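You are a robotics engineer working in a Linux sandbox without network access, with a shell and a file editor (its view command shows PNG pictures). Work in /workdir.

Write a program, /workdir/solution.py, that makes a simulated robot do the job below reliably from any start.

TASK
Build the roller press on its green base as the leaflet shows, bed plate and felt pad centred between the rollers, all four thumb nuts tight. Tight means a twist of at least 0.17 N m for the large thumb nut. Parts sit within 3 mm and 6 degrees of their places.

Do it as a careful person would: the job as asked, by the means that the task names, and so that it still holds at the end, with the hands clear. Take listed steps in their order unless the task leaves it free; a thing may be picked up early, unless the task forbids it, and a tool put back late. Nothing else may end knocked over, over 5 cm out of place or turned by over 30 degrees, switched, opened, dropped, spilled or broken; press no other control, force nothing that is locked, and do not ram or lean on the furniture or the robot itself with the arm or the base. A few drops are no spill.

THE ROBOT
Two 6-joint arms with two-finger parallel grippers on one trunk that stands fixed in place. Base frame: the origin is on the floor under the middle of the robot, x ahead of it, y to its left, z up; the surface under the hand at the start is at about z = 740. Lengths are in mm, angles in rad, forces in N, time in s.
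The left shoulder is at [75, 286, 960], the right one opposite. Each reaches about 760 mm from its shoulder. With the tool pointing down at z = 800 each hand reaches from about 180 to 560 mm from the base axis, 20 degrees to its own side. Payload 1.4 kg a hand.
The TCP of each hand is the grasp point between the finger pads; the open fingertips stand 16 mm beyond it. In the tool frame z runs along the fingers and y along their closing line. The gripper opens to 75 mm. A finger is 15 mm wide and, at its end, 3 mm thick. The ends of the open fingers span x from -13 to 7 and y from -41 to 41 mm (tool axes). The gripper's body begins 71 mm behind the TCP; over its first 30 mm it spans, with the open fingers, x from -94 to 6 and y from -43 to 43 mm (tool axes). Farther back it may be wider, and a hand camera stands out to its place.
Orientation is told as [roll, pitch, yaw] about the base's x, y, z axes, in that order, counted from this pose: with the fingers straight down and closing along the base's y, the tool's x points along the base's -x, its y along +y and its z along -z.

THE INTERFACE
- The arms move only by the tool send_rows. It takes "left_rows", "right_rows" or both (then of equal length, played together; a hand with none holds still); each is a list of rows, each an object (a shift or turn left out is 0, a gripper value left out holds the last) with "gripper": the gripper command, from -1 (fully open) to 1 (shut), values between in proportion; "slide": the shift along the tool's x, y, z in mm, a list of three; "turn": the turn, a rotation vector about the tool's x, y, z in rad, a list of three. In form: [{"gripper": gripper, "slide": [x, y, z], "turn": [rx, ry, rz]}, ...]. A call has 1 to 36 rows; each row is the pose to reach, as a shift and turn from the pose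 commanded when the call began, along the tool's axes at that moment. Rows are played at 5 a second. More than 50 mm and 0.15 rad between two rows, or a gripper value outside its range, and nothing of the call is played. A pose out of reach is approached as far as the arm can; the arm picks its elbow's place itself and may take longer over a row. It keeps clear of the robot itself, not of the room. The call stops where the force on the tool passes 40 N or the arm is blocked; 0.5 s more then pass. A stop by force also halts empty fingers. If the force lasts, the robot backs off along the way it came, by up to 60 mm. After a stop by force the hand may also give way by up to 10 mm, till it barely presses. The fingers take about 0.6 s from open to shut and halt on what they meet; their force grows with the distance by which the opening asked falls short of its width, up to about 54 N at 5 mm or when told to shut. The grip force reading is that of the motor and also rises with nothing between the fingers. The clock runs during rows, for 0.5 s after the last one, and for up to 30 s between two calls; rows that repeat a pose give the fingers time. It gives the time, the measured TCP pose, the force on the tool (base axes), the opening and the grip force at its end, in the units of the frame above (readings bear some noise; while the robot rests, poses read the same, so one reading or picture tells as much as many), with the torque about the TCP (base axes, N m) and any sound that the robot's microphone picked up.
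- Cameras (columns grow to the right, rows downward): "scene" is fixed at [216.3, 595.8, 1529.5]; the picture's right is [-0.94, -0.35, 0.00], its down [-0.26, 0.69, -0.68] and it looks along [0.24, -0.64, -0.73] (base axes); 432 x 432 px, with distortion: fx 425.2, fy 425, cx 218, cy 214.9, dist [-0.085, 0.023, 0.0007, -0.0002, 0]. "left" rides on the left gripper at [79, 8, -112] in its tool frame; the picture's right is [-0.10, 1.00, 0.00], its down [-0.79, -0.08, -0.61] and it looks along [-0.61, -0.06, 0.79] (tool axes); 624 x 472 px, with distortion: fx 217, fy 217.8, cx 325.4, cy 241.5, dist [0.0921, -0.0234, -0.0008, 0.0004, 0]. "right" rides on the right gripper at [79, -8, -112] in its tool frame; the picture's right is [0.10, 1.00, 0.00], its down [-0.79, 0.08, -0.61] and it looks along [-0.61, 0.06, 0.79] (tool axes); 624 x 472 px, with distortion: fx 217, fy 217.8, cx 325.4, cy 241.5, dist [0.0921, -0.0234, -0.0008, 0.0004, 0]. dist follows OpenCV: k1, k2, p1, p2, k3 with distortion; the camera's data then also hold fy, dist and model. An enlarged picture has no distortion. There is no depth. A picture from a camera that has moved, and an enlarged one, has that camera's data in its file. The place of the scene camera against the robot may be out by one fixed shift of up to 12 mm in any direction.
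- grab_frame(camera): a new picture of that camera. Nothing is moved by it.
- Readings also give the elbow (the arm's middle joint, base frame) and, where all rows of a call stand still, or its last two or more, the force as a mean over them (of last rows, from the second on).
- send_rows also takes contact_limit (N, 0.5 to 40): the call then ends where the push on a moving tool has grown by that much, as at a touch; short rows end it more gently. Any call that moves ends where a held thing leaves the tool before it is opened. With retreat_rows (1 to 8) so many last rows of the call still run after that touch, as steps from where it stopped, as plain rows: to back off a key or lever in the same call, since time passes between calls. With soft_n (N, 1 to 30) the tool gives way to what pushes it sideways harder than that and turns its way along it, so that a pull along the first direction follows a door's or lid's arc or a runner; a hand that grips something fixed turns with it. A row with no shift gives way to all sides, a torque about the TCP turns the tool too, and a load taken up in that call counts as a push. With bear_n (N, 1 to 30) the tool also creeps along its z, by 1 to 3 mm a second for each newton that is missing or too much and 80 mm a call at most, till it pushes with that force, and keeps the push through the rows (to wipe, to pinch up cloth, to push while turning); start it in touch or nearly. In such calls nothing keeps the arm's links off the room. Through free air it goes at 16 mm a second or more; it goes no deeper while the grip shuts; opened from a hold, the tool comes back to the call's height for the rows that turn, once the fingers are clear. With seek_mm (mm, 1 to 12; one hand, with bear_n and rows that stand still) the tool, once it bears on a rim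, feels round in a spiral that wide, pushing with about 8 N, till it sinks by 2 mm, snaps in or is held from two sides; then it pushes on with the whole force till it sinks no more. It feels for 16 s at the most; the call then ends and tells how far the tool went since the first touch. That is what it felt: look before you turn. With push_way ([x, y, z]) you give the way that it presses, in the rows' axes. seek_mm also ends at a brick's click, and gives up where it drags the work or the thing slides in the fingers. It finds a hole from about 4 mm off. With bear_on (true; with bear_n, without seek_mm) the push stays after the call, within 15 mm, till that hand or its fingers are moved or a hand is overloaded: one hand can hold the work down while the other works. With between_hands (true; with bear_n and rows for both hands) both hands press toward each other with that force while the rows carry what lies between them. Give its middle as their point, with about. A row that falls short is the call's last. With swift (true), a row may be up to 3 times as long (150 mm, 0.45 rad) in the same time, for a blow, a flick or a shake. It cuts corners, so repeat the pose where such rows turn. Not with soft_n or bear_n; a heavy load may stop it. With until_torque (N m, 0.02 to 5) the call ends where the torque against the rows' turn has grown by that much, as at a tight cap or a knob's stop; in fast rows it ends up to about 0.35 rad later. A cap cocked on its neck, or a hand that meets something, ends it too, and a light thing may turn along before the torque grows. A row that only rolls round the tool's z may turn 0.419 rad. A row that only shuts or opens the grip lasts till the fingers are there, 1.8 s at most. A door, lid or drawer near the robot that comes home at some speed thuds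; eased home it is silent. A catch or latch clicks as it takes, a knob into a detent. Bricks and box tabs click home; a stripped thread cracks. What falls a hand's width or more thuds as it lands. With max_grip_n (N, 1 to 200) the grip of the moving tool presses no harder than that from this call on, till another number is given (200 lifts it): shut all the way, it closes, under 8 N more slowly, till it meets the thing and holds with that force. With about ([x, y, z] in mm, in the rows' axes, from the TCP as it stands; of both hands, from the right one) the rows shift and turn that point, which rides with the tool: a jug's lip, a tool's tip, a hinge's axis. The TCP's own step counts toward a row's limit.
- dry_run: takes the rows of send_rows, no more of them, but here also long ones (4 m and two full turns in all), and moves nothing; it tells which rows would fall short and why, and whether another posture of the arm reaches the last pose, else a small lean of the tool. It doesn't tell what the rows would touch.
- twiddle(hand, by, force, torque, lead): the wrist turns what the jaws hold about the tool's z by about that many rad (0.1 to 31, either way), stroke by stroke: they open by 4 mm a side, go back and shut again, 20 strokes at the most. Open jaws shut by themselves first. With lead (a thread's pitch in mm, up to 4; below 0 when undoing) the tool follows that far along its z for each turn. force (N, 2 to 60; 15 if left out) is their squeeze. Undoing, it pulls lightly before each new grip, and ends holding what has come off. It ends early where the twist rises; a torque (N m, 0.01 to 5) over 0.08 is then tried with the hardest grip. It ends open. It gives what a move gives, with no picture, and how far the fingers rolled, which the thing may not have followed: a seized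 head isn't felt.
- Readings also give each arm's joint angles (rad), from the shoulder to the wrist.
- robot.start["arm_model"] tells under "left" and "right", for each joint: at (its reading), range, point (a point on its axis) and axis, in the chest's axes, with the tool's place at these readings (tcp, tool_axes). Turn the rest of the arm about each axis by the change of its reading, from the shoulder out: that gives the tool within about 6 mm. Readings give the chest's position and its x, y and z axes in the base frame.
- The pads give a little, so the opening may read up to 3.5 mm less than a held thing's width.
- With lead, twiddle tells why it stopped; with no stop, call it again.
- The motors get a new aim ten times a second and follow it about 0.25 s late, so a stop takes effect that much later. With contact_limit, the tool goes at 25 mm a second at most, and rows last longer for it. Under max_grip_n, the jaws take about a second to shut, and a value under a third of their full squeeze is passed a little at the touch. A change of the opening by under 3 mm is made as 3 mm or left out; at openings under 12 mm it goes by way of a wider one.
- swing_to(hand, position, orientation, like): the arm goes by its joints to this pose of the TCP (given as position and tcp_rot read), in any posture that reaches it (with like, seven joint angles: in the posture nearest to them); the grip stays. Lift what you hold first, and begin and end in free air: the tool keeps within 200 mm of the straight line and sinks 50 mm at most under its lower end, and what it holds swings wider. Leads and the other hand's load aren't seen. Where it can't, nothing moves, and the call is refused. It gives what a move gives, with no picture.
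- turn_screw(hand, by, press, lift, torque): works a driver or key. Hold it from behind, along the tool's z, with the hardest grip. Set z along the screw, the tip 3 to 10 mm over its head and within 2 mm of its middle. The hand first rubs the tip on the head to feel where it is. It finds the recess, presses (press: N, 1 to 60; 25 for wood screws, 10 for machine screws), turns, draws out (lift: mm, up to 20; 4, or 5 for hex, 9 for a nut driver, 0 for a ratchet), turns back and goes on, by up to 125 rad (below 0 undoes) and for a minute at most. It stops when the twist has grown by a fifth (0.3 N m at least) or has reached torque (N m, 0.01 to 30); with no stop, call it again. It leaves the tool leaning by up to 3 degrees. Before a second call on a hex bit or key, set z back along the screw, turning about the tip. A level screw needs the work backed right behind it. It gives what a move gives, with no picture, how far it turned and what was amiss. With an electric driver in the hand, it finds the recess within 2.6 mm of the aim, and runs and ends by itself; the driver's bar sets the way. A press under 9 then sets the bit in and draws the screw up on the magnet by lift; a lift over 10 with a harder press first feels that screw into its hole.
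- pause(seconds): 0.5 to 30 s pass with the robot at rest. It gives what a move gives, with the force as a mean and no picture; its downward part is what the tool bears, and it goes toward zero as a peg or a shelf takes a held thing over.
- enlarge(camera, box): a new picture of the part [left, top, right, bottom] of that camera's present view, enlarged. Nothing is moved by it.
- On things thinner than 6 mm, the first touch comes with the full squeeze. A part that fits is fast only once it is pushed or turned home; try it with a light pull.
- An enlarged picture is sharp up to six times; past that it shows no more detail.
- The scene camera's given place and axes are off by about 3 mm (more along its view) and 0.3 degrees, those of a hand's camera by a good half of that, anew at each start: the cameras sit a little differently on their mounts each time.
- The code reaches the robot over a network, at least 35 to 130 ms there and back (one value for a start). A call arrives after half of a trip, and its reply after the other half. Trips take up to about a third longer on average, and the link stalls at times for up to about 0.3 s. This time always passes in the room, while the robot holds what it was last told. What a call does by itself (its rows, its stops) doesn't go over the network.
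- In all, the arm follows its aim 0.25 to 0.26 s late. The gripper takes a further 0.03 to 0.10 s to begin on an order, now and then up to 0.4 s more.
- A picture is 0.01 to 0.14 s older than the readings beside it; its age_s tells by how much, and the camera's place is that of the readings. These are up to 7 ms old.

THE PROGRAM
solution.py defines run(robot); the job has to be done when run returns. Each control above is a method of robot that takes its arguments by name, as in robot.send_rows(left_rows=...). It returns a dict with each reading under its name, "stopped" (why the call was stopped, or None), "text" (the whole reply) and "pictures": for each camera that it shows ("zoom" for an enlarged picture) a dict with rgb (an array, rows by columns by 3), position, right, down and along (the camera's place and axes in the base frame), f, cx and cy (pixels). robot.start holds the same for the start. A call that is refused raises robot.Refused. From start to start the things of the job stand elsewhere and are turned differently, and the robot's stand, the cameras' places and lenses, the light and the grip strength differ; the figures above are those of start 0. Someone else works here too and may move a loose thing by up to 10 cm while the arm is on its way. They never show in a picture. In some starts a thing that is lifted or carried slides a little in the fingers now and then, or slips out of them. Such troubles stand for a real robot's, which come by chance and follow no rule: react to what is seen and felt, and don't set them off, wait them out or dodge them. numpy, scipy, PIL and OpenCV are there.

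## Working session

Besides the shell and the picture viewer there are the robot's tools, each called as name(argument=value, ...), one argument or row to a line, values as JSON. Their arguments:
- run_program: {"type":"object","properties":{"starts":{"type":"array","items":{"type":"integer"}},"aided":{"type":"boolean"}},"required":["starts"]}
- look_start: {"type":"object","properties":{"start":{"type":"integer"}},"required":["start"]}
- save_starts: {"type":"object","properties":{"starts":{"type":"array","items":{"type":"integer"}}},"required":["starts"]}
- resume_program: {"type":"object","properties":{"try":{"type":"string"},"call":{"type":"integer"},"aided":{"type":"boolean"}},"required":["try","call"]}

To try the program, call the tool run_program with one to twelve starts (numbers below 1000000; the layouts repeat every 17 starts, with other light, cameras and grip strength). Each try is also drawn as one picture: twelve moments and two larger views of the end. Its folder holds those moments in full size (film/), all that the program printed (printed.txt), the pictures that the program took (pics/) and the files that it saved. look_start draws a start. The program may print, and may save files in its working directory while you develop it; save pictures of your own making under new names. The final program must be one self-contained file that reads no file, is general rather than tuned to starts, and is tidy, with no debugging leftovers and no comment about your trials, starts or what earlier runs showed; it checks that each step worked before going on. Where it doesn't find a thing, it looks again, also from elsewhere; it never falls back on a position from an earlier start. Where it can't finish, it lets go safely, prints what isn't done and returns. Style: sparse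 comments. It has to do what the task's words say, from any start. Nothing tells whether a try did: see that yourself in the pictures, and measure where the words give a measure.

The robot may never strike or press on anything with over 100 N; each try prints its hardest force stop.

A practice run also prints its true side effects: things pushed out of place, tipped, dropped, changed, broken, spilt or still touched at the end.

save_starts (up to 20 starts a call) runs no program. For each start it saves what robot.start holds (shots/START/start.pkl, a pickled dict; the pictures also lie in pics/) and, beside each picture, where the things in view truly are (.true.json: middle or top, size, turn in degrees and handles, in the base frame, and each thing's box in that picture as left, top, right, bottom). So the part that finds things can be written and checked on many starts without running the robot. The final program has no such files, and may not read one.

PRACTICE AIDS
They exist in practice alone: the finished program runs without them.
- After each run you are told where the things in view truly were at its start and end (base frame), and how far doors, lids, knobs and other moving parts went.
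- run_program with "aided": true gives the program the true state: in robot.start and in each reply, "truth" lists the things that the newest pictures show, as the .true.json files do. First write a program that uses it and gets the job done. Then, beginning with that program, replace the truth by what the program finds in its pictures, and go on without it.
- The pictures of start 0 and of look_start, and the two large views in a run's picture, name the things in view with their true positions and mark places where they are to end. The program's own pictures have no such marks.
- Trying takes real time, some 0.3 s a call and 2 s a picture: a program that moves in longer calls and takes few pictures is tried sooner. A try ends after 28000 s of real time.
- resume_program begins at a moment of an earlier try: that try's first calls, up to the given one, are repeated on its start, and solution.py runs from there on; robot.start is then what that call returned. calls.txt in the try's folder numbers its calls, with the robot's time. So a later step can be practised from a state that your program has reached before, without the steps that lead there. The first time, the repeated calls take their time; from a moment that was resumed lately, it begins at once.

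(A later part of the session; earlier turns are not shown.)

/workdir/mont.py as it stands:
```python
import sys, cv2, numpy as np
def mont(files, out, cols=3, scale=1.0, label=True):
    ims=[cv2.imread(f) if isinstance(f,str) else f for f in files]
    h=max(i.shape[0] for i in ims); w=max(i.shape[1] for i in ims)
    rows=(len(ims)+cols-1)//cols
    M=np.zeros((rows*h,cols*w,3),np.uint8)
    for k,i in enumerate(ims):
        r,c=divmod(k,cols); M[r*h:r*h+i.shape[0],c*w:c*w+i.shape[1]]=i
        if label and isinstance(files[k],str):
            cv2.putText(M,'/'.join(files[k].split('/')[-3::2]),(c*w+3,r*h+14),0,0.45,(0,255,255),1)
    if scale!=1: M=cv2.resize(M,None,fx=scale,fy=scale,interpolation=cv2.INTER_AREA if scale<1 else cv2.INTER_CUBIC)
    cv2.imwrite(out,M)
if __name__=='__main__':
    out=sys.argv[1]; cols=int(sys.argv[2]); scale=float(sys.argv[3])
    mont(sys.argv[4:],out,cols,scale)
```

```bash
cd /workdir; cat src/d_models.py src/a_geometry.py
```

```text
# ---------------------------------------------------------------- the press and the hand

TABLE, BOARD = 740., 749.
PLATE_TOP, STUD_TOP = 14., 118.4
STUDS = [(x, y) for y in (42, -42) for x in (26, -26)]


def base_shape():
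    shape = Shape().slab([-105, -58, 0], [105, 58, PLATE_TOP], 2.8)
    for x in (72, -72):
        shape.box([x - 4.8, -34.6, PLATE_TOP], [x + 4.8, 34.6, 54.25])
        for y in (29.3, -34.6):
            shape.box([x - 4.8, y, 54.25], [x + 4.8, y + 5.3, 60.15])
    for x, y in STUDS:
        shape.rod(Z, [x, y, 0], PLATE_TOP, STUD_TOP - 1, 3.85, (True, False)).ring(Z, [x, y, STUD_TOP], 2.9)
    return shape


def block(length, width, height):
    half = np.array([length, width, height]) / 2
    return Shape().box(-half, half)


def bar_shape(height, notch, hole):
    top, floor = height / 2, height / 2 - notch
    half = [(36, -top), (36, top)] + [(7, top), (5.5, top - 1.5), (5.5, floor + 2.5), (3, floor)] * (notch > 0)
    side, shape = half + [(-x, z) for x, z in half[::-1]], Shape()
    for (x, z), (u, w) in zip(side, side[1:] + side[:1]):
        shape.lines += [(np.array(p, float), np.array(q, float)) for p, q in
                        (((x, 7, z), (u, 7, w)), ((x, -7, z), (u, -7, w)), ((x, -7, z), (x, 7, z)))]
    shape.boxes = [(np.array([a, -7., -top]), np.array([b, 7., c])) for a, b, c in
                   ((-36, 36, floor), (-36, -7, top), (7, 36, top), (-36, -5.5, top - 1.5), (5.5, 36, top - 1.5))
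                   [:5 if notch else 1]]
    for x, z in itertools.product((26, -26), (top, -top)):
        shape.ring(Z, [x, 0, z], hole)
    return shape


def sleeve_shape(radius, height, hole):
    top = height / 2
    return Shape().rod(Z, [0, 0, 0], -top, top, radius).ring(Z, [0, 0, top], hole).ring(Z, [0, 0, -top], hole)


def roller_shape(*steps):
    shape = Shape().rod(X, [0, 0, 0], -32.8, 32.8, 15)
    for a, b, r in steps:
        shape.rod(X, [0, 0, 0], a, b, r, (r > 15, True)).rod(X, [0, 0, 0], -b, -a, r, (True, r > 15))
    return shape


# Cuts through a finger: z, x from and to, inner and outer face beyond half the opening.
FINGER = np.array([(15.5, -7, 6.3, 0, 2.8), (-12, -31, 6.6, 1.8, 7.5), (-38, -55, 7, 3.4, 18), (-55, -94, 7, 4.5, 24.5),
                   (-66, -94, 7, 4.5, 24.5)])
BODY = (Shape().box([-94, -43, -92], [7, 43, -65]).rod(Z, [-44, 0, 0], -275, -92, 34)
        .box([-20, -15, -130], [80, 15, -118]).box([70, -22, -138], [101, 22, -105]))
BODY_CORNERS = np.array([c for lo, hi in BODY.boxes for c in itertools.product(*zip(lo, hi))])


def hand_shape(width):
    shape = Shape().box([-94, -43, -92], [6, 43, -65]).rod(Z, [-44, 0, 0], -170, -92, 29)
    for side in (1, -1):
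        for pair in zip(FINGER, FINGER[1:]):
            shape.hull([(x, side * (width / 2 + y), z) for z, a, b, c, d in pair for x in (a, b) for y in (c, d)])
    return shape


FINGER_POINTS = np.array([(x, side * y, z) for z, a, b, c, d in np.vstack([np.linspace(*FINGER[:2], 5), FINGER[2:4]])
                          for x in (a, b) for y in (c + 1e-3, d) for side in (1, -1)])


PAD = np.array([(x, 0, z) for z in range(14, -2, -2) for x in np.arange(5, 0.87 * z - 20, -2)])
PADS = np.array([-2., 0, 10])


def hand_points(width):
    return np.vstack([FINGER_POINTS + np.sign(FINGER_POINTS) * [0, width / 2, 0], BODY_CORNERS])


def hand_gap(P, width):
    """The distance from points in the tool's frame to the hand."""
    x, y, z = P[..., X], np.abs(P[..., Y]) - width / 2, P[..., Z]
    back, front, inner, outer = (np.interp(-z, -FINGER[:, 0], c) for c in FINGER[:, 1:].T)
    g = np.stack([np.maximum(0.74 * (back - x), x - front), np.maximum(inner - y, 0.95 * (y - outer)),
                  np.maximum(z - FINGER[0, 0], FINGER[-1, 0] - z)], -1)
    return np.minimum(norm(np.maximum(g, 0), axis=-1) + np.minimum(g.max(-1), 0), BODY.distance(P))


HAND_CORNERS = np.array([(x, y, z) for y in (-45, 45) for x, z in ((0, 16), (-94, -60), (100, -100), (-80, -170))])


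# The least and most redness, yellowness and brightness of the materials.
GREEN, WOOD = [(-2, -1, -4), (-.33, 0, 0)], [(-.07, -.11, -2), (.1, .11, 1)]
DARK, STEEL = [(-.26, -.5, -5), (-.06, -.2, -.45)], [(-.22, -.4, -3), (-.05, -.17, 1)]
GOLD, CRIMSON, CREAM = [(-.2, .15, -4), (.4, 3, 1)], [(.22, -.4, -4), (2, .3, 1)], [(-.16, -.24, -3), (0, -.04, 1)]


def likeness(tints, colour):
    return np.clip(np.minimum(tints - colour[0], colour[1] - tints) / [.05, .06, .2] + 0.5, 0, 1).min(-1)


class Kind:
    """A sort of part. rests: how it may lie; faces: where the fingers may take it."""

    def __init__(self, name, colour, shape, mass=0., twins=(np.eye(4),), rests=(np.eye(4),), faces=(), squeeze=200):
        self.name, self.colour, self.shape, self.mass, self.squeeze = name, np.array(colour), shape, mass, squeeze
        self.cloud, self.twins, self.detail = shape.cloud(), np.array(twins), 2.2
        self.radius = (norm(self.cloud[:, :3], axis=1) + self.cloud[:, 3]).max()
        lo, hi = (self.cloud[:, :3] - self.cloud[:, 3:]).min(0), (self.cloud[:, :3] + self.cloud[:, 3:]).max(0)
        self.corners, self.half = np.array(list(itertools.product(*zip(lo, hi)))), (hi - lo) / 2
        P = np.random.default_rng(0).uniform(lo, hi, (2000, 3))
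        self.core = P[shape.distance(P) < -1.2][:40]
        self.rests = [shift(0, 0, np.abs(R[Z, :3]) @ self.half) @ R for R in rests]
        self.faces = [(closing, np.array(half, float), *rest) for closing, half, *rest in faces]
        if faces:
            self.grasps, self.widths, self.risks = (np.concatenate(c) for c in zip(*(self.pinches(*f) for f in self.faces if f[3])))

    def insecurity(self, G, half):
        """How poorly the pads hold a face, for a row of tool poses, and the number of their points on it."""
        P = carry(G, PAD)
        on = (np.abs(P) <= half).all(-1)
        count = np.maximum(on.sum(1), 1e-3)
        middle = (P * on[..., None]).sum(1) / count[:, None]
        spread = (norm(P - middle[:, None], axis=2) * on).sum(1) / count + 1e-3
        return 12 / count + (0.1 + 0.5 * self.mass) * norm(middle, axis=1) / spread, count

    def pinches(self, closing, half, spots, depths, risk):
        """Tool poses round a face, with their widths and risks. closing turns the tool's y onto the face's normal."""
        G, width = [], 2 * np.abs(closing[:3, Y]) @ half
        for R, spot, depth in itertools.product(closing @ turn(Y, np.radians(np.arange(0, 360, 10))), spots, depths):
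            way = np.where(np.abs(R[:3, Z]) < 1e-6, 1e-9, R[:3, Z])
            entry = ((half + np.sign(way) * spot) / np.abs(way)).min()
            G.append(shift(*(spot + way * (depth - entry - FINGER[0, 0]))) @ R)
        risks, count = self.insecurity(np.array(G), half)
        C = carry(inv(G), self.cloud[:, :3])
        good = (count >= 10) & (BODY.distance(C).min(1) > 8) & ((hand_gap(C, width + 2) - self.cloud[:, 3]).min(1) > 0)
        return np.array(G)[good], np.full(good.sum(), width), risk + risks[good]


def along(axis, *places):
    return np.outer(places, AXES[axis])


def bar(name, colour, height, notch, hole, mass):
    half = (36, 7, height / 2)
    twins = [R @ S for R in HALF_TURN for S in (np.eye(4), turn(X, PI))[:1 if notch else 2]]
    faces = [(np.eye(4), half, along(X, -28, -18, -9, 0, 9, 18, 28), (7, 10, 14), 0),
             (turn(Z, PI / 2), half, along(Z, 0), (7, 10, 14), 3)]
    faces += [(turn(X, s * PI / 2), half, along(X, -22, 22), (8, 12), 0) for s in (1, -1)[:2 if notch else 1]]
    rests = [np.eye(4), turn(X, PI / 2), turn(Y, PI / 2)] + [turn(X, PI)] * (notch > 0)
    return Kind(name, colour, bar_shape(height, notch, hole), mass, twins, rests, faces)


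def round_twins(axis, count):
    return [R @ S for R in turn(axis, np.arange(count) * 2 * PI / count) for S in (np.eye(4), turn(Y, PI))]


def sleeve(name, colour, radius, height, hole, mass):
    faces = [(np.eye(4), (3, radius, height / 2), along(Z, 0, height / 2 - 6), (8, 12), 0),
             (turn(X, PI / 2), (0.8 * radius, 0.8 * radius, height / 2), along(Z, 0), (), 0)]
    return Kind(name, colour, sleeve_shape(radius, height, hole), mass, round_twins(Z, 24), [np.eye(4), turn(Y, PI / 2)], faces)


def roller(name, mass, *steps):
    faces = [(np.eye(4), (33, 15, 2.5), along(X, *range(-28, 29, 7)), (8, 11), 0)]
    return Kind(name, STEEL, roller_shape(*steps), mass, round_twins(X, 36), faces=faces)


def sheet(name, colour, size, mass, squeeze):
    spots = along(X, *np.arange(-56, 57, 7))
    return Kind(name, colour, block(*size), mass, HALF_TURN, squeeze=squeeze,
                faces=[(np.eye(4), np.array(size) / 2, spots, (size[Z], size[Z] + 4), 0)])


HALF_TURN = [np.eye(4), turn(Z, PI)]
BASE = Kind('green press base', GREEN, base_shape(), 2.3, HALF_TURN)
BLACK = bar('black saddle', DARK, 32, 11, 4.35, 0.06)
BRASS = bar('brass saddle', GOLD, 20, 12.5, 4.35, 0.1)
RED = bar('red bar', CRIMSON, 10, 0, 4.6, 0.03)
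SPACER = sleeve('white spacer', CREAM, 7.5, 24, 4.5, 0.01)
NUT = sleeve('large thumb nut', GOLD, 11.6, 14, 4.25, 0.04)
NUT.shape = Shape().rod(Z, [0, 0, 0], -4, 7, 11.6).ring(Z, [0, 0, 7], 4.25)
NUT.detail, NUT.twins = 1.6, NUT.twins[::2]
DRIVE = roller('drive roller', 0.4, (33, 52, 5), (52, 64, 21.6))
PLAIN = roller('plain steel roller', 0.35, (33, 49, 5))
PLATE = sheet('press bed plate', STEEL, (190, 56, 8), 0.3, 200)
FELT = sheet('hard felt pad', CREAM, (120, 54, 4), 0.01, 8)
KINDS = [BASE, BLACK, BRASS, RED, SPACER, NUT, DRIVE, PLAIN, PLATE, FELT]
PROPPED = {kind: Kind('stand', WOOD, block(*size)) for kind, size in
           ((DRIVE, (46, 46, 18)), (PLAIN, (46, 46, 18)), (PLATE, (170, 56, 8)), (FELT, (110, 54, 8)))}
THREAD = 7.

# The leaflet's steps: each part and its place on the base.
STEPS = ([(BLACK, shift(0, y, 30)) for y in (42, -42)] + [(DRIVE, shift(0, 0, 40) @ turn(Z, PI / 2))]
         + [(PLATE, shift(0, 0, 59)), (FELT, shift(0, 0, 65))] + [(SPACER, shift(x, y, 58)) for x, y in STUDS]
         + [(BRASS, shift(0, y, 80)) for y in (42, -42)] + [(PLAIN, shift(0, 0, 82.5) @ turn(Z, PI / 2))]
         + [(RED, shift(0, y, 95)) for y in (42, -42)] + [(NUT, shift(x, y, 107)) for x, y in STUDS])


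class Thing:
    def __init__(self, kind, pose, flat=True):
        self.kind, self.pose, self.flat = kind, pose, flat

    def gap(self, kind, T, skip=1):
        """How far a part stays from this thing, for a row of its poses."""
        P = carry(inv(self.pose) @ T, kind.cloud[::skip, :3])
        return (self.kind.shape.distance(P) - kind.cloud[::skip, 3]).min(-1)


class Bench:
    """What stands on the table. board: its outline as middle, heading and half sizes."""

    def __init__(self, things, board, half):
        self.things, self.board, self.half, self.clutter = things, board, half, 0

    def inward(self, P):
        return (self.half - np.abs(carry(inv(self.board), P)[..., :2])).min(-1)

    def ground(self, P):
        return np.where(self.inward(P) > -2, BOARD, TABLE) + self.clutter

    def sunk(self, kind, T):
        """How deep a part would lie in the ground."""
        P = carry(T, kind.cloud[:, :3])
        return (np.where(self.inward(P) > 3, BOARD, TABLE) + kind.cloud[:, 3] - P[..., Z]).max(-1)

    def headroom(self, T, width):
        """How far the hand stays above the ground; the fingertips may come nearer than the rest."""
        points = hand_points(width)
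        H = carry(T, points)
        return (H[..., Z] - self.ground(H) + np.clip(0.2 * points[:, Z] + 3, 0, 6)).min(-1)

    def clearance(self, T, width, skip=()):
        return np.minimum(self.headroom(T, width), clearance(T, width, [t for t in self.things if t not in skip]))


def clearance(T, width, things, enough=30.):
    """How far the hand stays from the things, for a row of tool poses."""
    H, back, gap = carry(T, hand_points(width)), inv(T), np.full(len(T), float(enough))
    if things:
        apart = hand_gap(carry(back, [t.pose[:3, 3] for t in things]), width) - [t.kind.radius for t in things]
    for k, thing in enumerate(things):
        near, cloud = np.flatnonzero(apart[:, k] < gap), thing.kind.cloud
        if len(near):
            P = carry(back[near] @ thing.pose, cloud[:, :3])
            i, j = np.nonzero(np.maximum(P[..., Z] - 16, np.abs(P[..., Y]) - 62) - cloud[:, 3] < enough)
            np.minimum.at(gap, near[i], hand_gap(P[i, j], width) - cloud[j, 3])
            P = carry(inv(thing.pose), H[near])
            i, j = np.nonzero(((P > thing.kind.corners[0] - enough) & (P < thing.kind.corners[-1] + enough)).all(-1))
            np.minimum.at(gap, near[i], thing.kind.shape.distance(P[i, j]))
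    return gap


"""Builds the roller press. Lengths are in mm, angles in rad, poses are 4 x 4 matrices."""
import itertools
from contextlib import suppress

import cv2
import numpy as np
from scipy.spatial import ConvexHull
from scipy.spatial.transform import Rotation

inv, norm, PI = np.linalg.inv, np.linalg.norm, np.pi
X, Y, Z = 0, 1, 2
AXES = np.eye(3)


def show(*a): pass


def check(*a): pass


def describe(moves):
    f = lambda s, i: '%.0f°/%.2f' % (np.degrees(np.arccos(-s.tools[i][2, 2])), arm.solve(s.tools[i])[2])
    o = []
    for arm, s0, i0, s1, i1 in moves:
        o.append('%s w%.0f/%.0f%s %s>%s%s' % (arm.name[0], s0.widths[i0], s0.openings[i0], ' skew%.2f' % s0.skews[i0] if s0.skews[i0] else '', f(s0, i0), f(s1, i1), ' d%d' % s1.drop if s1.drop is not None else ' @%s' % s1.pose[:3, 3].round()))
    return '; '.join(o)


def note(*words):
    with open('log.txt', 'a') as f:
        print(*[w.round(3 if np.abs(w).max() < 0.3 else 1) if isinstance(w, np.ndarray) else round(float(w), 2) if isinstance(w, float) else w for w in words], file=f)


class Trouble(Exception):
    """A step did not come off."""


# ---------------------------------------------------------------- geometry

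def turn(axis, angle):
    angle = np.asarray(angle, float)
    T = np.zeros(angle.shape + (4, 4))
    i, j = (axis + 1) % 3, (axis + 2) % 3
    T[..., axis, axis] = T[..., 3, 3] = 1
    T[..., i, i] = T[..., j, j] = np.cos(angle)
    T[..., j, i] = np.sin(angle)
    T[..., i, j] = -T[..., j, i]
    return T


def shift(x=0., y=0., z=0.):
    p = np.stack(np.broadcast_arrays(x, y, z), -1)
    T = np.zeros(p.shape[:-1] + (4, 4)) + np.eye(4)
    T[..., :3, 3] = p
    return T


def raised(T, height):
    return shift(0, 0, height) @ T


def lifted(T, height):
    """Tool poses raised within the plane of the finger pads."""
    y = T[..., :3, Y]
    return shift(*np.moveaxis(np.multiply.outer(height, unit(AXES[Z] - y * y[..., 2:])), -1, 0)) @ T


def spun(T, angle, point=None):
    """A pose turned about the upright through a point, or through its own origin."""
    p = np.moveaxis(T[..., :3, 3] if point is None else np.asarray(point), -1, 0)
    return shift(*p) @ turn(Z, angle) @ shift(*-p) @ T


def frame(R, p=(0, 0, 0)):
    T = shift(*p)
    T[:3, :3] = R
    return T


def to_pose(v):
    """Pose from a shift and a rotation vector."""
    v = np.asarray(v, float)
    T = shift(v[..., 0], v[..., 1], v[..., 2])
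    T[..., :3, :3] = Rotation.from_rotvec(v[..., 3:].reshape(-1, 3).copy()).as_matrix().reshape(v.shape[:-1] + (3, 3))
    return T


def to_vector(T):
    w = Rotation.from_matrix(T[..., :3, :3].reshape(-1, 3, 3)).as_rotvec()
    return np.concatenate([T[..., :3, 3], w.reshape(T.shape[:-2] + (3,))], -1)


def carry(T, P):
    P = np.asarray(P, float)
    return P @ np.swapaxes(T[..., :3, :3], -1, -2) + (T[..., None, :3, 3] if P.ndim > 1 else T[..., :3, 3])


def unit(v):
    return v / np.maximum(norm(v, axis=-1, keepdims=True), 1e-9)


def heading(T, axis=X):
    return np.arctan2(T[..., 1, axis], T[..., 0, axis])


def between(A, B, t):
    return A @ to_pose(np.multiply.outer(t, to_vector(inv(A) @ B)))


class Shape:
    """A union of boxes, rods and convex hulls, with the edges that a camera may see."""

    def __init__(self):
        self.boxes, self.rods, self.hulls = [], [], []
        self.lines, self.rings, self.flanks = [], [], []

    def box(self, lo, hi):
        lo, hi = np.array(lo, float), np.array(hi, float)
        self.boxes.append((lo, hi))
        for k in range(3):
            i, j = (k + 1) % 3, (k + 2) % 3
            for a, b in itertools.product((lo[i], hi[i]), (lo[j], hi[j])):
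                p, q = lo.copy(), hi.copy()
                p[i] = q[i] = a
                p[j] = q[j] = b
                self.lines.append((p, q))
        return self

    def slab(self, lo, hi, r):
        """A box whose upper and upright edges are rounded."""
        lo, hi = np.array(lo, float), np.array(hi, float)
        for k in range(3):
            inset = r * (1 - AXES[k])
            self.boxes.append((lo + inset, hi - inset))
            i, j = (k + 1) % 3, (k + 2) % 3
            for a, b in itertools.product((lo[i] + r, hi[i] - r), (lo[j] + r, hi[j] - r)):
                c = a * AXES[i] + b * AXES[j]
                if k == Z or c[Z] > lo[Z] + 1.01 * r:
                    self.flanks.append((k, c + (lo[k] + r) * AXES[k], c + (hi[k] - r) * AXES[k], r))
        return self

    def ring(self, axis, centre, r):
        self.rings.append((axis, np.array(centre, float), r))
        return self

    def rod(self, axis, centre, a, b, r, ends=(True, True)):
        p, q = np.array(centre, float), np.array(centre, float)
        p[axis], q[axis] = a, b
        self.rods.append((axis, p, q, r))
        self.flanks.append((axis, p, q, r))
        for seen, c in zip(ends, (p, q)):
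            if seen:
                self.ring(axis, c, r)
        return self

    def hull(self, points):
        self.hulls.append(np.unique(ConvexHull(points).equations.round(5), axis=0))
        return self

    def outline(self, eye, step):
        """Points on the edges and on the flanks' outlines, and the edges' directions there."""
        segments, P, D = list(self.lines), [], []
        for k, p, q, r in self.flanks:
            e = (eye - p) * (1 - AXES[k])
            c = r / max(norm(e), 1e-6)
            if c < 0.95:
                e = unit(e)
                w = np.sqrt(1 - c * c) * np.array([-e[(k + 2) % 3], e[(k + 1) % 3]]) @ AXES[[(k + 1) % 3, (k + 2) % 3]]
                segments += [(p + r * (c * e + s * w), q + r * (c * e + s * w)) for s in (1, -1)]
        for p, q in segments:
            n = max(1, round(norm(q - p) / step))
            P.append(p + np.outer((np.arange(n) + .5) / n, q - p))
            D.append(np.tile(unit(q - p), (n, 1)))
        for k, c, r in self.rings:
            t = np.linspace(0, 2 * PI, max(10, int(2 * PI * r / step)), endpoint=False)
            plane = AXES[[(k + 1) % 3, (k + 2) % 3]]
            P.append(c + r * np.c_[np.cos(t), np.sin(t)] @ plane)
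            D.append(np.c_[-np.sin(t), np.cos(t)] @ plane)
        return np.concatenate(P), np.concatenate(D)

    def hides(self, eye, P, grow=-0.25):
        d = P - eye
        d = np.where(np.abs(d) < 1e-9, 1e-9, d)
        spans = []
        for lo, hi in self.boxes:
            a, b = (lo - grow - eye) / d, (hi + grow - eye) / d
            spans.append((np.minimum(a, b).max(1), np.maximum(a, b).min(1)))
        for k, p, q, r in self.rods:
            e, f = (eye - p) * (1 - AXES[k]), d * (1 - AXES[k])
            A, B = (f * f).sum(1), f @ e
            root = np.sqrt(np.maximum(B * B - A * (e @ e - (r + grow) ** 2), 0))
            a, b = (p[k] - grow - eye[k]) / d[:, k], (q[k] + grow - eye[k]) / d[:, k]
            spans.append((np.maximum((-B - root) / A, np.minimum(a, b)), np.minimum((root - B) / A, np.maximum(a, b))))
        for planes in self.hulls:
            slope = d @ planes[:, :3].T + 1e-12
            t = (grow - planes[:, :3] @ eye - planes[:, 3]) / slope
            spans.append((np.where(slope < 0, t, -9).max(1), np.where(slope > 0, t, 9).min(1)))
        return np.any([(a < b) & (a < 1) & (b > 0) for a, b in spans], 0)

    def cloud(self, step=3.5):
        """Balls (x, y, z, radius) that stand for the shape in a test for collisions."""
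        runs = [(p, q, 0) for p, q in self.lines] + [(p + r * AXES[k], q - r * AXES[k], r) for k, p, q, r in self.flanks
                                                     if q[k] - p[k] > 2 * r]
        balls = [np.linspace(np.r_[p, r], np.r_[q, r], int(norm(q - p) / step) + 2) for p, q, r in runs]
        for k, c, r in self.rings:
            t = np.linspace(0, 2 * PI, int(2 * PI * r / step) + 1, endpoint=False)
            balls.append(np.c_[c + r * np.c_[np.cos(t), np.sin(t)] @ AXES[[(k + 1) % 3, (k + 2) % 3]], 0 * t])
        return np.concatenate(balls)

    def distance(self, P):
        gaps = [np.abs(P - (lo + hi) / 2) - (hi - lo) / 2 for lo, hi in self.boxes]
        for k, p, q, r in self.rods:
            e = P - (p + q) / 2
            gaps.append(np.stack([np.hypot(e[..., (k + 1) % 3], e[..., (k + 2) % 3]) - r,
                                  np.abs(e[..., k]) - (q[k] - p[k]) / 2], -1))
        return np.min([norm(np.maximum(g, 0), axis=-1) + np.minimum(g.max(-1), 0) for g in gaps], 0)
```

```bash
cd /workdir; cat devl.py src/b_kinematics.py off.py rs lq st.py; ls runs | tail -20
```

```text
import sys,time,pickle,io,os
sys.path.insert(0,'/workdir')
from press import *
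import press
np.set_printoptions(precision=3,suppress=True,linewidth=200)
def log(*a):
    with open('log.txt','a') as f: print(*a,file=f)
class Counter:
    def __init__(s,r,n=0): s.r=r; s.n=n; s.start=r.start; s.Refused=r.Refused; s.truth=r.start.get('truth'); s.last=r.start
    def __getattr__(s,k):
        f=getattr(s.r,k)
        def g(**kw):
            s.n+=1; o=f(**kw); s.last=o
            if o.get('truth'): s.truth=o['truth']
            return o
        return g
KN={k.name:k for k in KINDS}
def save(name,robot,obj):
    class P(pickle.Pickler):
        def persistent_id(s,o):
            if isinstance(o,Counter): return 'robot'
            if isinstance(o,Kind) and KN.get(o.name) is o: return o.name
            if isinstance(o,Kind) and o.name=='stand': return 'stand:'+[k.name for k in PROPPED if PROPPED[k] is o][0]
    with open(name+'.ck','wb') as f: P(f).dump((robot.n,obj))
    log('CHECKPOINT',name,'call',robot.n)
def load(path,robot):
    class U(pickle.Unpickler):
        def persistent_load(s,p): return robot if p=='robot' else PROPPED[KN[p[6:]]] if p[:6]=='stand:' else KN[p]
    n,obj=U(open(path,'rb')).load()
    for a in getattr(obj,'arms',()):
        for k,v in dict(lag=LAG,bias=BIAS,before=a.q).items():
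            if not hasattr(a,k): setattr(a,k,v)
    for k,v in dict(turned={},tight=set(),base_lost=False).items():
        if hasattr(obj,'arms') and not hasattr(obj,k): setattr(obj,k,v)
    if robot is not None:
        robot.n=n; d=os.path.dirname(path); k=int(d.split('start')[-1])
        robot.start=dict(pickle.load(open(f'/workdir/shots/{k%17}/start.pkl','rb')),truth=None)
    return obj
def draw(v,items,others=(),scale=1.5):
    im=cv2.resize(v.rgb[...,::-1],None,fx=scale,fy=scale,interpolation=cv2.INTER_CUBIC)
    for sh,T in items:
        P,uv,n,L=v.edges(sh,T,others,4)
        if len(P)==0: continue
        d,w=v.match(uv,n,1.5)
        for (x,y),dd,ww in zip((uv+.5)*scale-.5,d,w): cv2.circle(im,(int(x*16),int(y*16)),12,(0,255,0) if abs(dd)<1 and ww>.2 else (255,0,255),-1,cv2.LINE_AA,4)
    return im
def pack(v): return dict(rgb=v.rgb,f=v.f,cx=v.centre[0],cy=v.centre[1],pose=v.pose,blockers=v.blockers)
def unpack(d): return View(d,d['pose'],d['blockers'])
def tpose(t): return shift(*t['centre'])@turn(Z,np.radians(t['yaw']))
def down(p,yaw=0,pitch=0,roll=0): return shift(*p)@turn(Z,yaw)@turn(Y,-pitch)@turn(X,roll)@DOWN
def park(a): return a.solve(down([270,440*a.side,1010],0.5*a.side,0.3))
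def safe(a,q,zmin=905):
    path=np.linspace(a.aim,q,12); ok=carry(a.tool(path),HAND_CORNERS)[...,Z].min(1)
    if ok.min()>min(zmin,ok[0]-1,ok[-1]-1): return [q]
    m=(a.aim+q)/2; m[1]-=.25; return [m,q]
def over(a,q,things): return a.route(q,things)
def calib(robot,n=8):
    arms=[Arm(robot,h) for h in ('left','right')]
    t=[t for t in robot.start['truth'] if 'base' in t['name']][0]; B=tpose(t)@shift(0,0,-59)
    for a in arms: a.swing(park(a))
    sights=[]; views=[]
    for a in arms:
        for k,q in enumerate(calibration_poses(a,B,n)):
            a.glide(safe(a,q),hold=3); wide=k<2
            v=a.look(carry(B,BASE_CORNERS),margin=40 if wide else 12); t0=time.process_time()
            c=sweep(v,BASE.shape,B,(0.22 if k==0 else 0.15 if k<3 else 0.07)*v.f,.2 if wide else .04,keep=6 if wide else 3)
            f=max((Fit([v],BASE.shape,U) for U in c),key=lambda f:f.score)
            views.append((pack(v),f.pose,a.name,a.q,a.way,a.log[-1]))
            if f.score>.62: sights.append(sight(a,v,f)); B,r=calibrate(arms,B,sights)
        a.glide(safe(a,park(a)))
    log('res',r.round(1)); log(B[:3,3],heading(B))
    return arms,B,sights,views
def viewposes(a,P,things,dist=(170,240),slant=(0,.9),n=4000,seed=1,elbow=.9):
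    rng=np.random.default_rng(seed)
    spot=turn(Y,rng.uniform(-.3,.3,n))@turn(X,rng.uniform(.2,.6,n))
    eye=turn(Z,rng.uniform(-PI,PI,n))@turn(Y,rng.uniform(*slant,n))@shift(0,0,rng.uniform(*dist,n))@turn(X,PI)@turn(Z,rng.uniform(-PI,PI,n))
    T=shift(*P)@eye@inv(spot)@inv(a.mount); q,c=a.solve(T),carry(T,HAND_CORNERS)
    ok=np.flatnonzero(a.allows(q,.12)&(T[:,2,2]<-.4)&(q[:,2]>elbow))
    ok=ok[clearance(T[ok],75,things)>25]
    return q[ok],unit(eye[ok,:3,3])
def truthmap(robot,B):
    t=[t for t in robot.start['truth'] if 'base' in t['name']][0]; return B@inv(tpose(t)@shift(0,0,-59))
def truththings(truth,M): return [Thing(KN[t['name']],M@tpose(t)@shift(0,0,-59*('base' in t['name']))@turn(X,PI/2*(t['tilt']>60))) for t in truth if t['name'] in KN]
def cube(P,r): return np.array(P)+r*np.array(list(itertools.product((1,-1),repeat=3)))

def err(a,T): return to_vector(a.tool())[:3]-T[:3,3], np.degrees(to_vector(inv(T)@a.tool())[3:])
def tr(robot,name):
    robot.grab_frame(camera='scene'); return [(t['centre'],t['yaw'],t['tilt']) for t in robot.truth if name in t['name']]
def fix(arms):
    for a in arms:
        for k,v in dict(load=0.,load_at=np.zeros(3),unsure=False,held=None).items():
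            if not hasattr(a,k): setattr(a,k,v)
_n=[0]
def _show(view,kind,fit,others,tag):
    os.makedirs('dbg',exist_ok=True); _n[0]+=1; im=draw(view,[(kind.shape,fit.pose)],others,1)
    cv2.putText(im,'%d %s %s %.2f'%(_n[0],tag,kind.name,fit.score),(3,16),0,.6,(0,255,255),1); cv2.imwrite('dbg/%03d.jpg'%_n[0],im)
    pickle.dump((pack(view),kind.name,fit.pose,others,tag),open('dbg/%03d.pkl'%_n[0],'wb'))
def _check(b,arm,part,tag):
    r=b.robot
    if not r.truth or tag=='turned' and np.random.rand()<.75: return
    r.grab_frame(camera=arm.name)
    B=[t for t in r.truth if 'base' in t['name']]
    if not B: return
    B=tpose(B[0])@shift(0,0,-59)
    for t in r.truth:
        p=carry(inv(B),t['centre'])
        if t['name']==part.kind.name and norm(p[:2]/[100,70])<1: log('     TRUTH',tag,p.round(1),t['yaw']-round(np.degrees(heading(B))),t['tilt'])
press.show=_show; press.check=_check
def desc(moves):
    o=[]
    for arm,s0,i0,s1,i1 in moves:
        f=lambda s,i:'%.0f°/%.2f'%(np.degrees(np.arccos(-s.tools[i][2,2])),arm.solve(s.tools[i])[2])
        o.append('%s w%.0f %s>%s%s'%(arm.name[0],s0.widths[i0],f(s0,i0),f(s1,i1),' d%d'%s1.drop if s1.drop else ''))
    return '; '.join(o)
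def retruth(robot,b,part):
    for a in b.arms:
        if a.held: a.held,a.load=None,0.
    if part not in b.bench.things: b.bench.things.append(part)
    for a in b.arms: b.park(a)
    robot.grab_frame(camera='scene'); t=[t for t in robot.truth if 'base' in t['name']][0]; M=b.base.pose@inv(tpose(t)@shift(0,0,-59))
    c=[x for x in truththings(robot.truth,M) if x.kind is part.kind]
    if 'roller' in part.kind.name: c[0].pose=c[0].pose@turn(Z,PI/2)
    part.pose=min(c,key=lambda x:norm(x.pose[:3,3]-part.pose[:3,3])).pose; log('RETRUTH',part.pose[:3,3])
def steps(robot,b,first,last):
    for k in range(first,last):
      for attempt in range(3):
        kind,seat=STEPS[k]; log('STEP',k,kind.name,max(a.reply['clock'] for a in b.arms)); 
        loose=[t for t in b.bench.things if t.kind is kind and norm(carry(inv(b.base.pose),t.pose[:3,3])[:2]/[100,60])>1]
        c,m,part=min((plan(b.arms,b.bench,p,seat_stops(b.arms,b.bench,p,b.base.pose,seat))+(p,) for p in loose[:2]),key=lambda x:x[0]); log('%.1f'%c,desc(m))
        try:
            for arm,s0,i0,s1,i1 in m:
                b.pick(arm,part,s0,i0)
                (b.put if s1.drop is None else b.mount)(arm,part,s1,i1)
            break
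        except Trouble as e:
            log('TROUBLE',e)
            if 'free way' in str(e): save('fail',robot,b); raise
            retruth(robot,b,part)
      save('s%d'%(k+1),robot,b)

def report(robot,b):
    T=robot.start.get('truth')
    if not T: return
    M=truthmap(robot,b.base.pose)
    if M[0,0]<0: M=truthmap(robot,b.base.pose@turn(Z,PI))
    for t in b.bench.things[1:]:
        c=[x for x in T if x['name']==t.kind.name and norm(carry(M,x['centre'])-t.pose[:3,3])<30]
        log(' FOUND',t.kind.name,t.pose[:3,3].round(),round(np.degrees(np.arccos(t.pose[2,2]))),t.flat,'%.2f'%t.rating,*[((t.pose[:3,3]-carry(M,x['centre'])).round(),x['tilt']) for x in c[:1]])
def guarded(f):
    import traceback
    def run(robot):
        try: f(robot)
        except Exception: log(traceback.format_exc()[-900:])
        import resource; log('USED',round(time.process_time()),'s',resource.getrusage(0).ru_maxrss//1024,'MB')
    return run
_persist=Builder.persist
def persist(self,step,*a,**k):
    try: _persist(self,step,*a,**k)
    except Exception: save('fail',self.robot,self); raise
    save('s%d%s'%(len(self.built),{'tighten':'t','centre':'c','draw_near':'d','deliver':''}.get(step.__name__,step.__name__)),self.robot,self)
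def final(robot,b):
    T={}
    for cam in ('scene','left','right'):
        robot.grab_frame(camera=cam)
        for t in robot.truth or []: T[t['name'],tuple(t['centre'])]=t
    B=[t for t in T.values() if 'base' in t['name']]
    if not B: return
    B=tpose(B[0])@shift(0,0,-59); worst=[]
    for t in T.values():
        if t['name'] in KN and 'base' not in t['name']:
            p=carry(inv(B),t['centre']); d=min((p-carry(F@s,[0,0,0.]) for k,s in STEPS if k.name==t['name'] for F in HALF_TURN),key=norm)
            worst.append((round(norm(d),1),t['name'][:9],d.round(1).tolist(),t['tilt']))
    log('FINAL',len(worst),sorted(worst)[::-1][:3])
Builder.persist=persist
# ---------------------------------------------------------------- kinematics
# Joints: azimuth, shoulder, elbow, wrist pitch, wrist yaw, roll. Both arms are alike in these terms.

JOINT_AXES = (Z, Y, Y, Y, X, Z)
LINKS = shift(*np.array([[20, 0, 0], [0, 0, 264], [-60, 0, 245], [0, 0, 74], [0, 0, 0], [44, 0, 166.35]]).T)
LOW = np.array([-2.3, -1.53, 0.36, -1.53, -1.53, -2.05])
HIGH = np.array([2.3, 2.05, 3.05, 1.53, 1.53, 2.05])
DOWN = np.diag([-1., 1, -1, 1])


def chain(q):
    """The frames of the six joints and of the tool, from the foot of the arm."""
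    T, frames = np.eye(4), []
    for i, axis in enumerate(JOINT_AXES):
        T = T @ turn(axis, q[..., i])
        frames.append(T)
        T = T @ LINKS[i]
    return frames + [T]


def joints(T):
    """The joint angles for a tool pose; a pose out of reach gives an elbow below its range."""
    wrist = T[..., :3, 3] - T[..., :3, :3] @ LINKS[5, :3, 3]
    azimuth = np.arctan2(wrist[..., Y], wrist[..., X])
    M = turn(Z, -azimuth) @ T
    pitch = np.arctan2(M[..., 0, 2], M[..., 2, 2]) % (2 * PI)
    r = np.hypot(wrist[..., X], wrist[..., Y]) - LINKS[0, X, 3] - LINKS[3, Z, 3] * np.sin(pitch)
    z = wrist[..., Z] - LINKS[3, Z, 3] * np.cos(pitch)
    upper, fore, bend = LINKS[1, Z, 3], norm(LINKS[2, :3, 3]), np.arctan2(-LINKS[2, X, 3], LINKS[2, Z, 3])
    e = np.arccos(np.clip((r * r + z * z - upper ** 2 - fore ** 2) / (2 * upper * fore), -1, 1))
    shoulder = np.arctan2(r, z) - np.arctan2(fore * np.sin(e), upper + fore * np.cos(e))
    return np.stack([azimuth, shoulder, e + bend, pitch - shoulder - e - bend,
                     -np.arcsin(np.clip(M[..., 1, 2], -1, 1)), np.arctan2(M[..., 1, 0], M[..., 1, 1])], -1)


def jacobian(frames, point=None):
    """Motion of a point of the tool and turn of the tool (rows) for each joint (columns)."""
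    point = frames[6][..., :3, 3] if point is None else point
    axes = [F[..., :3, k] for F, k in zip(frames, JOINT_AXES)]
    return np.stack([np.concatenate([np.cross(a, point - F[..., :3, 3]), a], -1) for a, F in zip(axes, frames)], -1)


def own_weight(q):
    """The torques (N m) that the arm's weight puts on its joints."""
    F = chain(q)
    at = [f[..., :3, 3] for f in F]
    masses = ((2, (at[1] + at[2]) / 2, 1.2), (3, (at[2] + at[3]) / 2, 1.0), (4, at[4], 0.45), (5, at[5], 0.4),
              (6, carry(F[6], [-35, 0, -90]), 0.7))
    return sum(-9.81e-3 * kg * jacobian(F, c)[..., Z, :] * (np.arange(6) < n) for n, c, kg in masses)


def slack(q):
    return np.minimum(q - LOW, HIGH - q).min(-1)


from devl import *
import json,glob
def layout(s):
    seen={}
    for f in sorted(glob.glob(f'/workdir/shots/{s}/pics/*.true.json')):
        for t in json.load(open(f))['things']: seen[(t['name'],tuple(round(c) for c in t['centre']))]=t
    th=[]
    for t in seen.values():
        if t['name'] not in KN: continue
        T=tpose(t)@shift(0,0,-59*('base' in t['name']))
        if t['tilt']>60: T=T@(turn(X,PI/2) if 'spacer' not in t['name'] else turn(Y,PI/2))
        if 'roller' in t['name']: T=T@turn(Z,PI/2)
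        if 'nut' not in t['name']: th.append(Thing(KN[t['name']],T))
    p=[t for t in th if t.kind is PLATE][0].pose[:3,3]; x0,y0=p[0]-65,p[1]+265
    for y in (87,29,-29,-87): th.append(Thing(NUT,shift(x0-150,y0+y,756)))
    class R: start=pickle.load(open(f'/workdir/shots/{s}/start.pkl','rb'))
    arms=[Arm(R,h) for h in ('left','right')]
    return arms,Bench(th,shift(x0-45,y0+10,749),np.array([167,425.]))
def desc(moves):
    o=[]
    for arm,s0,i0,s1,i1 in moves:
        f=lambda s,i:'%.0f°/%.2f'%(np.degrees(np.arccos(-s.tools[i][2,2])),arm.solve(s.tools[i])[2])
        o.append('%s w%.0f %s>%s%s'%(arm.name[0],s0.widths[i0],f(s0,i0),f(s1,i1),' d%d'%s1.drop if s1.drop else ''))
    return '; '.join(o)
#!/bin/sh
# rs run ck : prepares solution.py to resume from a checkpoint
sed "s#CK#$1/$2.ck#" /workdir/res.py > /workdir/solution.py; grep "CHECKPOINT $2 " /workdir/runs/$1/log.txt
#!/bin/sh
/workdir/lg "$1" ${2:-3} | grep -Ev "look|FOUND|calib|blob" | cut -c1-${3:-120}
import re,glob,sys,collections
T=collections.defaultdict(list)
for f in sorted(glob.glob(f'/workdir/runs/{sys.argv[1]}*/log.txt')):
    cur=None; s=f.split('start')[1].split('/')[0]
    for l in open(f):
        if l.startswith('STEP'):
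            w=l.split(); t=float(w[-1])
            if cur: T[cur[0]].append((round(t-cur[1]),cur[2],cur[3],s))
            cur=[' '.join(w[1:-1]),t,0,0]
        elif cur and 'entered' in l: cur[2]+=1
        elif cur and 'WIGGLED' in l: cur[3]+=1
for k,v in T.items():
    print(k,len(v),'median %ds'%sorted(x[0] for x in v)[len(v)//2],'hard:',[f's{x[3]}:{x[1]}e{x[2]}w' for x in v if x[1]>1 or x[2]])
034_start15
034_start16
035_start3
035_start7
035_start8
036_start8
037_start8
038_start8
039_start8
040_start8
041_start8
042_start0
042_start1
042_start10
042_start13
042_start14
042_start15
042_start3
042_start5
042_start6
```

```bash
cd /workdir; cp -r src tmp/src_ctx8a; python mont.py tmp/m.png 2 0.8 runs/042_start5/dbg/023.jpg runs/042_start3/dbg/043.jpg runs/042_start3/dbg/047.jpg runs/042_start3/dbg/051.jpg; ./lq 042_start3 3 150 | tail -50
```

```text
   base 0.74 [-0.8 -0.8 -0.3] [-0.001 -0.001 -0]
   gripped 55.7 [-0.9 -0.2 0.3] [-0.006 -0.007 -0.007]
   moved [-1.6 -0.1 0.9] [-0 0.001 -0.002]
   base 0.79 [-0.7 -0.8 0.4] [-0.003 -0.001 -0.001]
   measure 0.95 143.63 [-1.4 0.5 -0] [0 0 -0.007]
  sheet [-1.4 0.5 59] -0.01
STEP deliver hard felt pad 568.1
 plan 10.47 [486.8 -108.7 758.2] r w54/75 50°/1.63>50°/1.35 d10
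   refit 0.8 0.72 [-2.8 2.7 0.4] [0.002 0.005 0.001]
   gripped 53.4 10.3 [1 0.5 0.4] [0.002 -0.008 0.006]
   held 0.85 [0.1 -0.2 0.5] [0.009 0.005 -0.004] 53.4
   held 0.94 [0.059 0.054 0.049] [-0.01 0.004 0.003] 53.4
   base 0.75 [-1.3 -0.4 -0.1] [-0 -0 -0.002]
   seated -1.55 [-0.288 0.032] [1 -27 -1 2 -14 10]
   base 0.7 [-1.1 0.1 1] [-0.003 0.004 0.001]
   measure 0.8 103.81 [-2.3 -1.4 -0] [-0 0 0.026]
STEP centre 610.1
   base 0.74 [-0.6 -1 0.2] [-0.003 -0.001 -0.002]
   measure 0.48 119.05 [-1.7 1 -0] [0 0 -0.008]
  sheet [-1.7 1 65] -0.01
   measure 0.68 122.79 [0.015 -0.081 -0.002] [0 0 0.001]
  sheet [-1.4 0.4 59] -0.01
 adjust 1.89 l w54/75 0°/1.61>0°/1.61 @[462 138 814]
   base 0.73 [-0.7 -0.5 -0.2] [-0.001 -0.001 -0.001]
   gripped 55.7 [-0.7 -0.1 -0.4] [0.002 -0.022 -0.002]
   gripped 53.8 [1 -0.4 -0] [-0 0.007 0.001]
   moved [-0.1 -0.4 0.2] [0.001 0.002 -0.001]
   base 0.76 [-1.2 -0.6 0.4] [-0.003 0 0]
   measure 0.41 131.15 [-0.6 1 0] [-0 -0 -0.003]
 TROUBLE the hard felt pad is not to be made out
STEP centre 651.3
  swing left False [-1.1 -0.3 2.9 1.3 0.1 -1.1]
   base 0.74 [-0.7 -0.9 0.3] [-0.002 0 0]
   measure 0.44 143.89 [-1.1 0.8 -0] [0 0 -0.004]
 TROUBLE the hard felt pad is not to be made out
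STEP centre 656.3
  swing left False [-0.5 -0 1.6 2.3 -0 -0.5]
   base 0.71 [-0.8 -0.7 0.4] [-0.002 0.001 0]
   measure 0.44 131.73 [-1.3 0.9 -0] [-0 0 -0.004]
 TROUBLE the hard felt pad is not to be made out
STEP centre 661.5
  swing left False [0.8 0.4 1.4 2.3 -0 0.8]
   base 0.72 [-1.2 -0.8 0.1] [-0.002 -0 -0.001]
   measure 0.42 143.25 [-0.7 0.9 0] [0 0 -0.003]
 TROUBLE the hard felt pad is not to be made out
GAVE UP the hard felt pad is not to be made out
  swing left False [0.3 2 0.1 3.9 0.6 0.6]
  swing right False [-0.2 -0.3 2.2 2.1 -0.1 -0.2]
FINAL 15 [(np.float64(370.0), 'white spa', [367.0, 10.1, -46.0], 0), (np.float64(360.8), 'brass sad', [-353.9, -4.8, -70.0], 0), (np.float64(343.5), '
USED 95 s 301 MB
```

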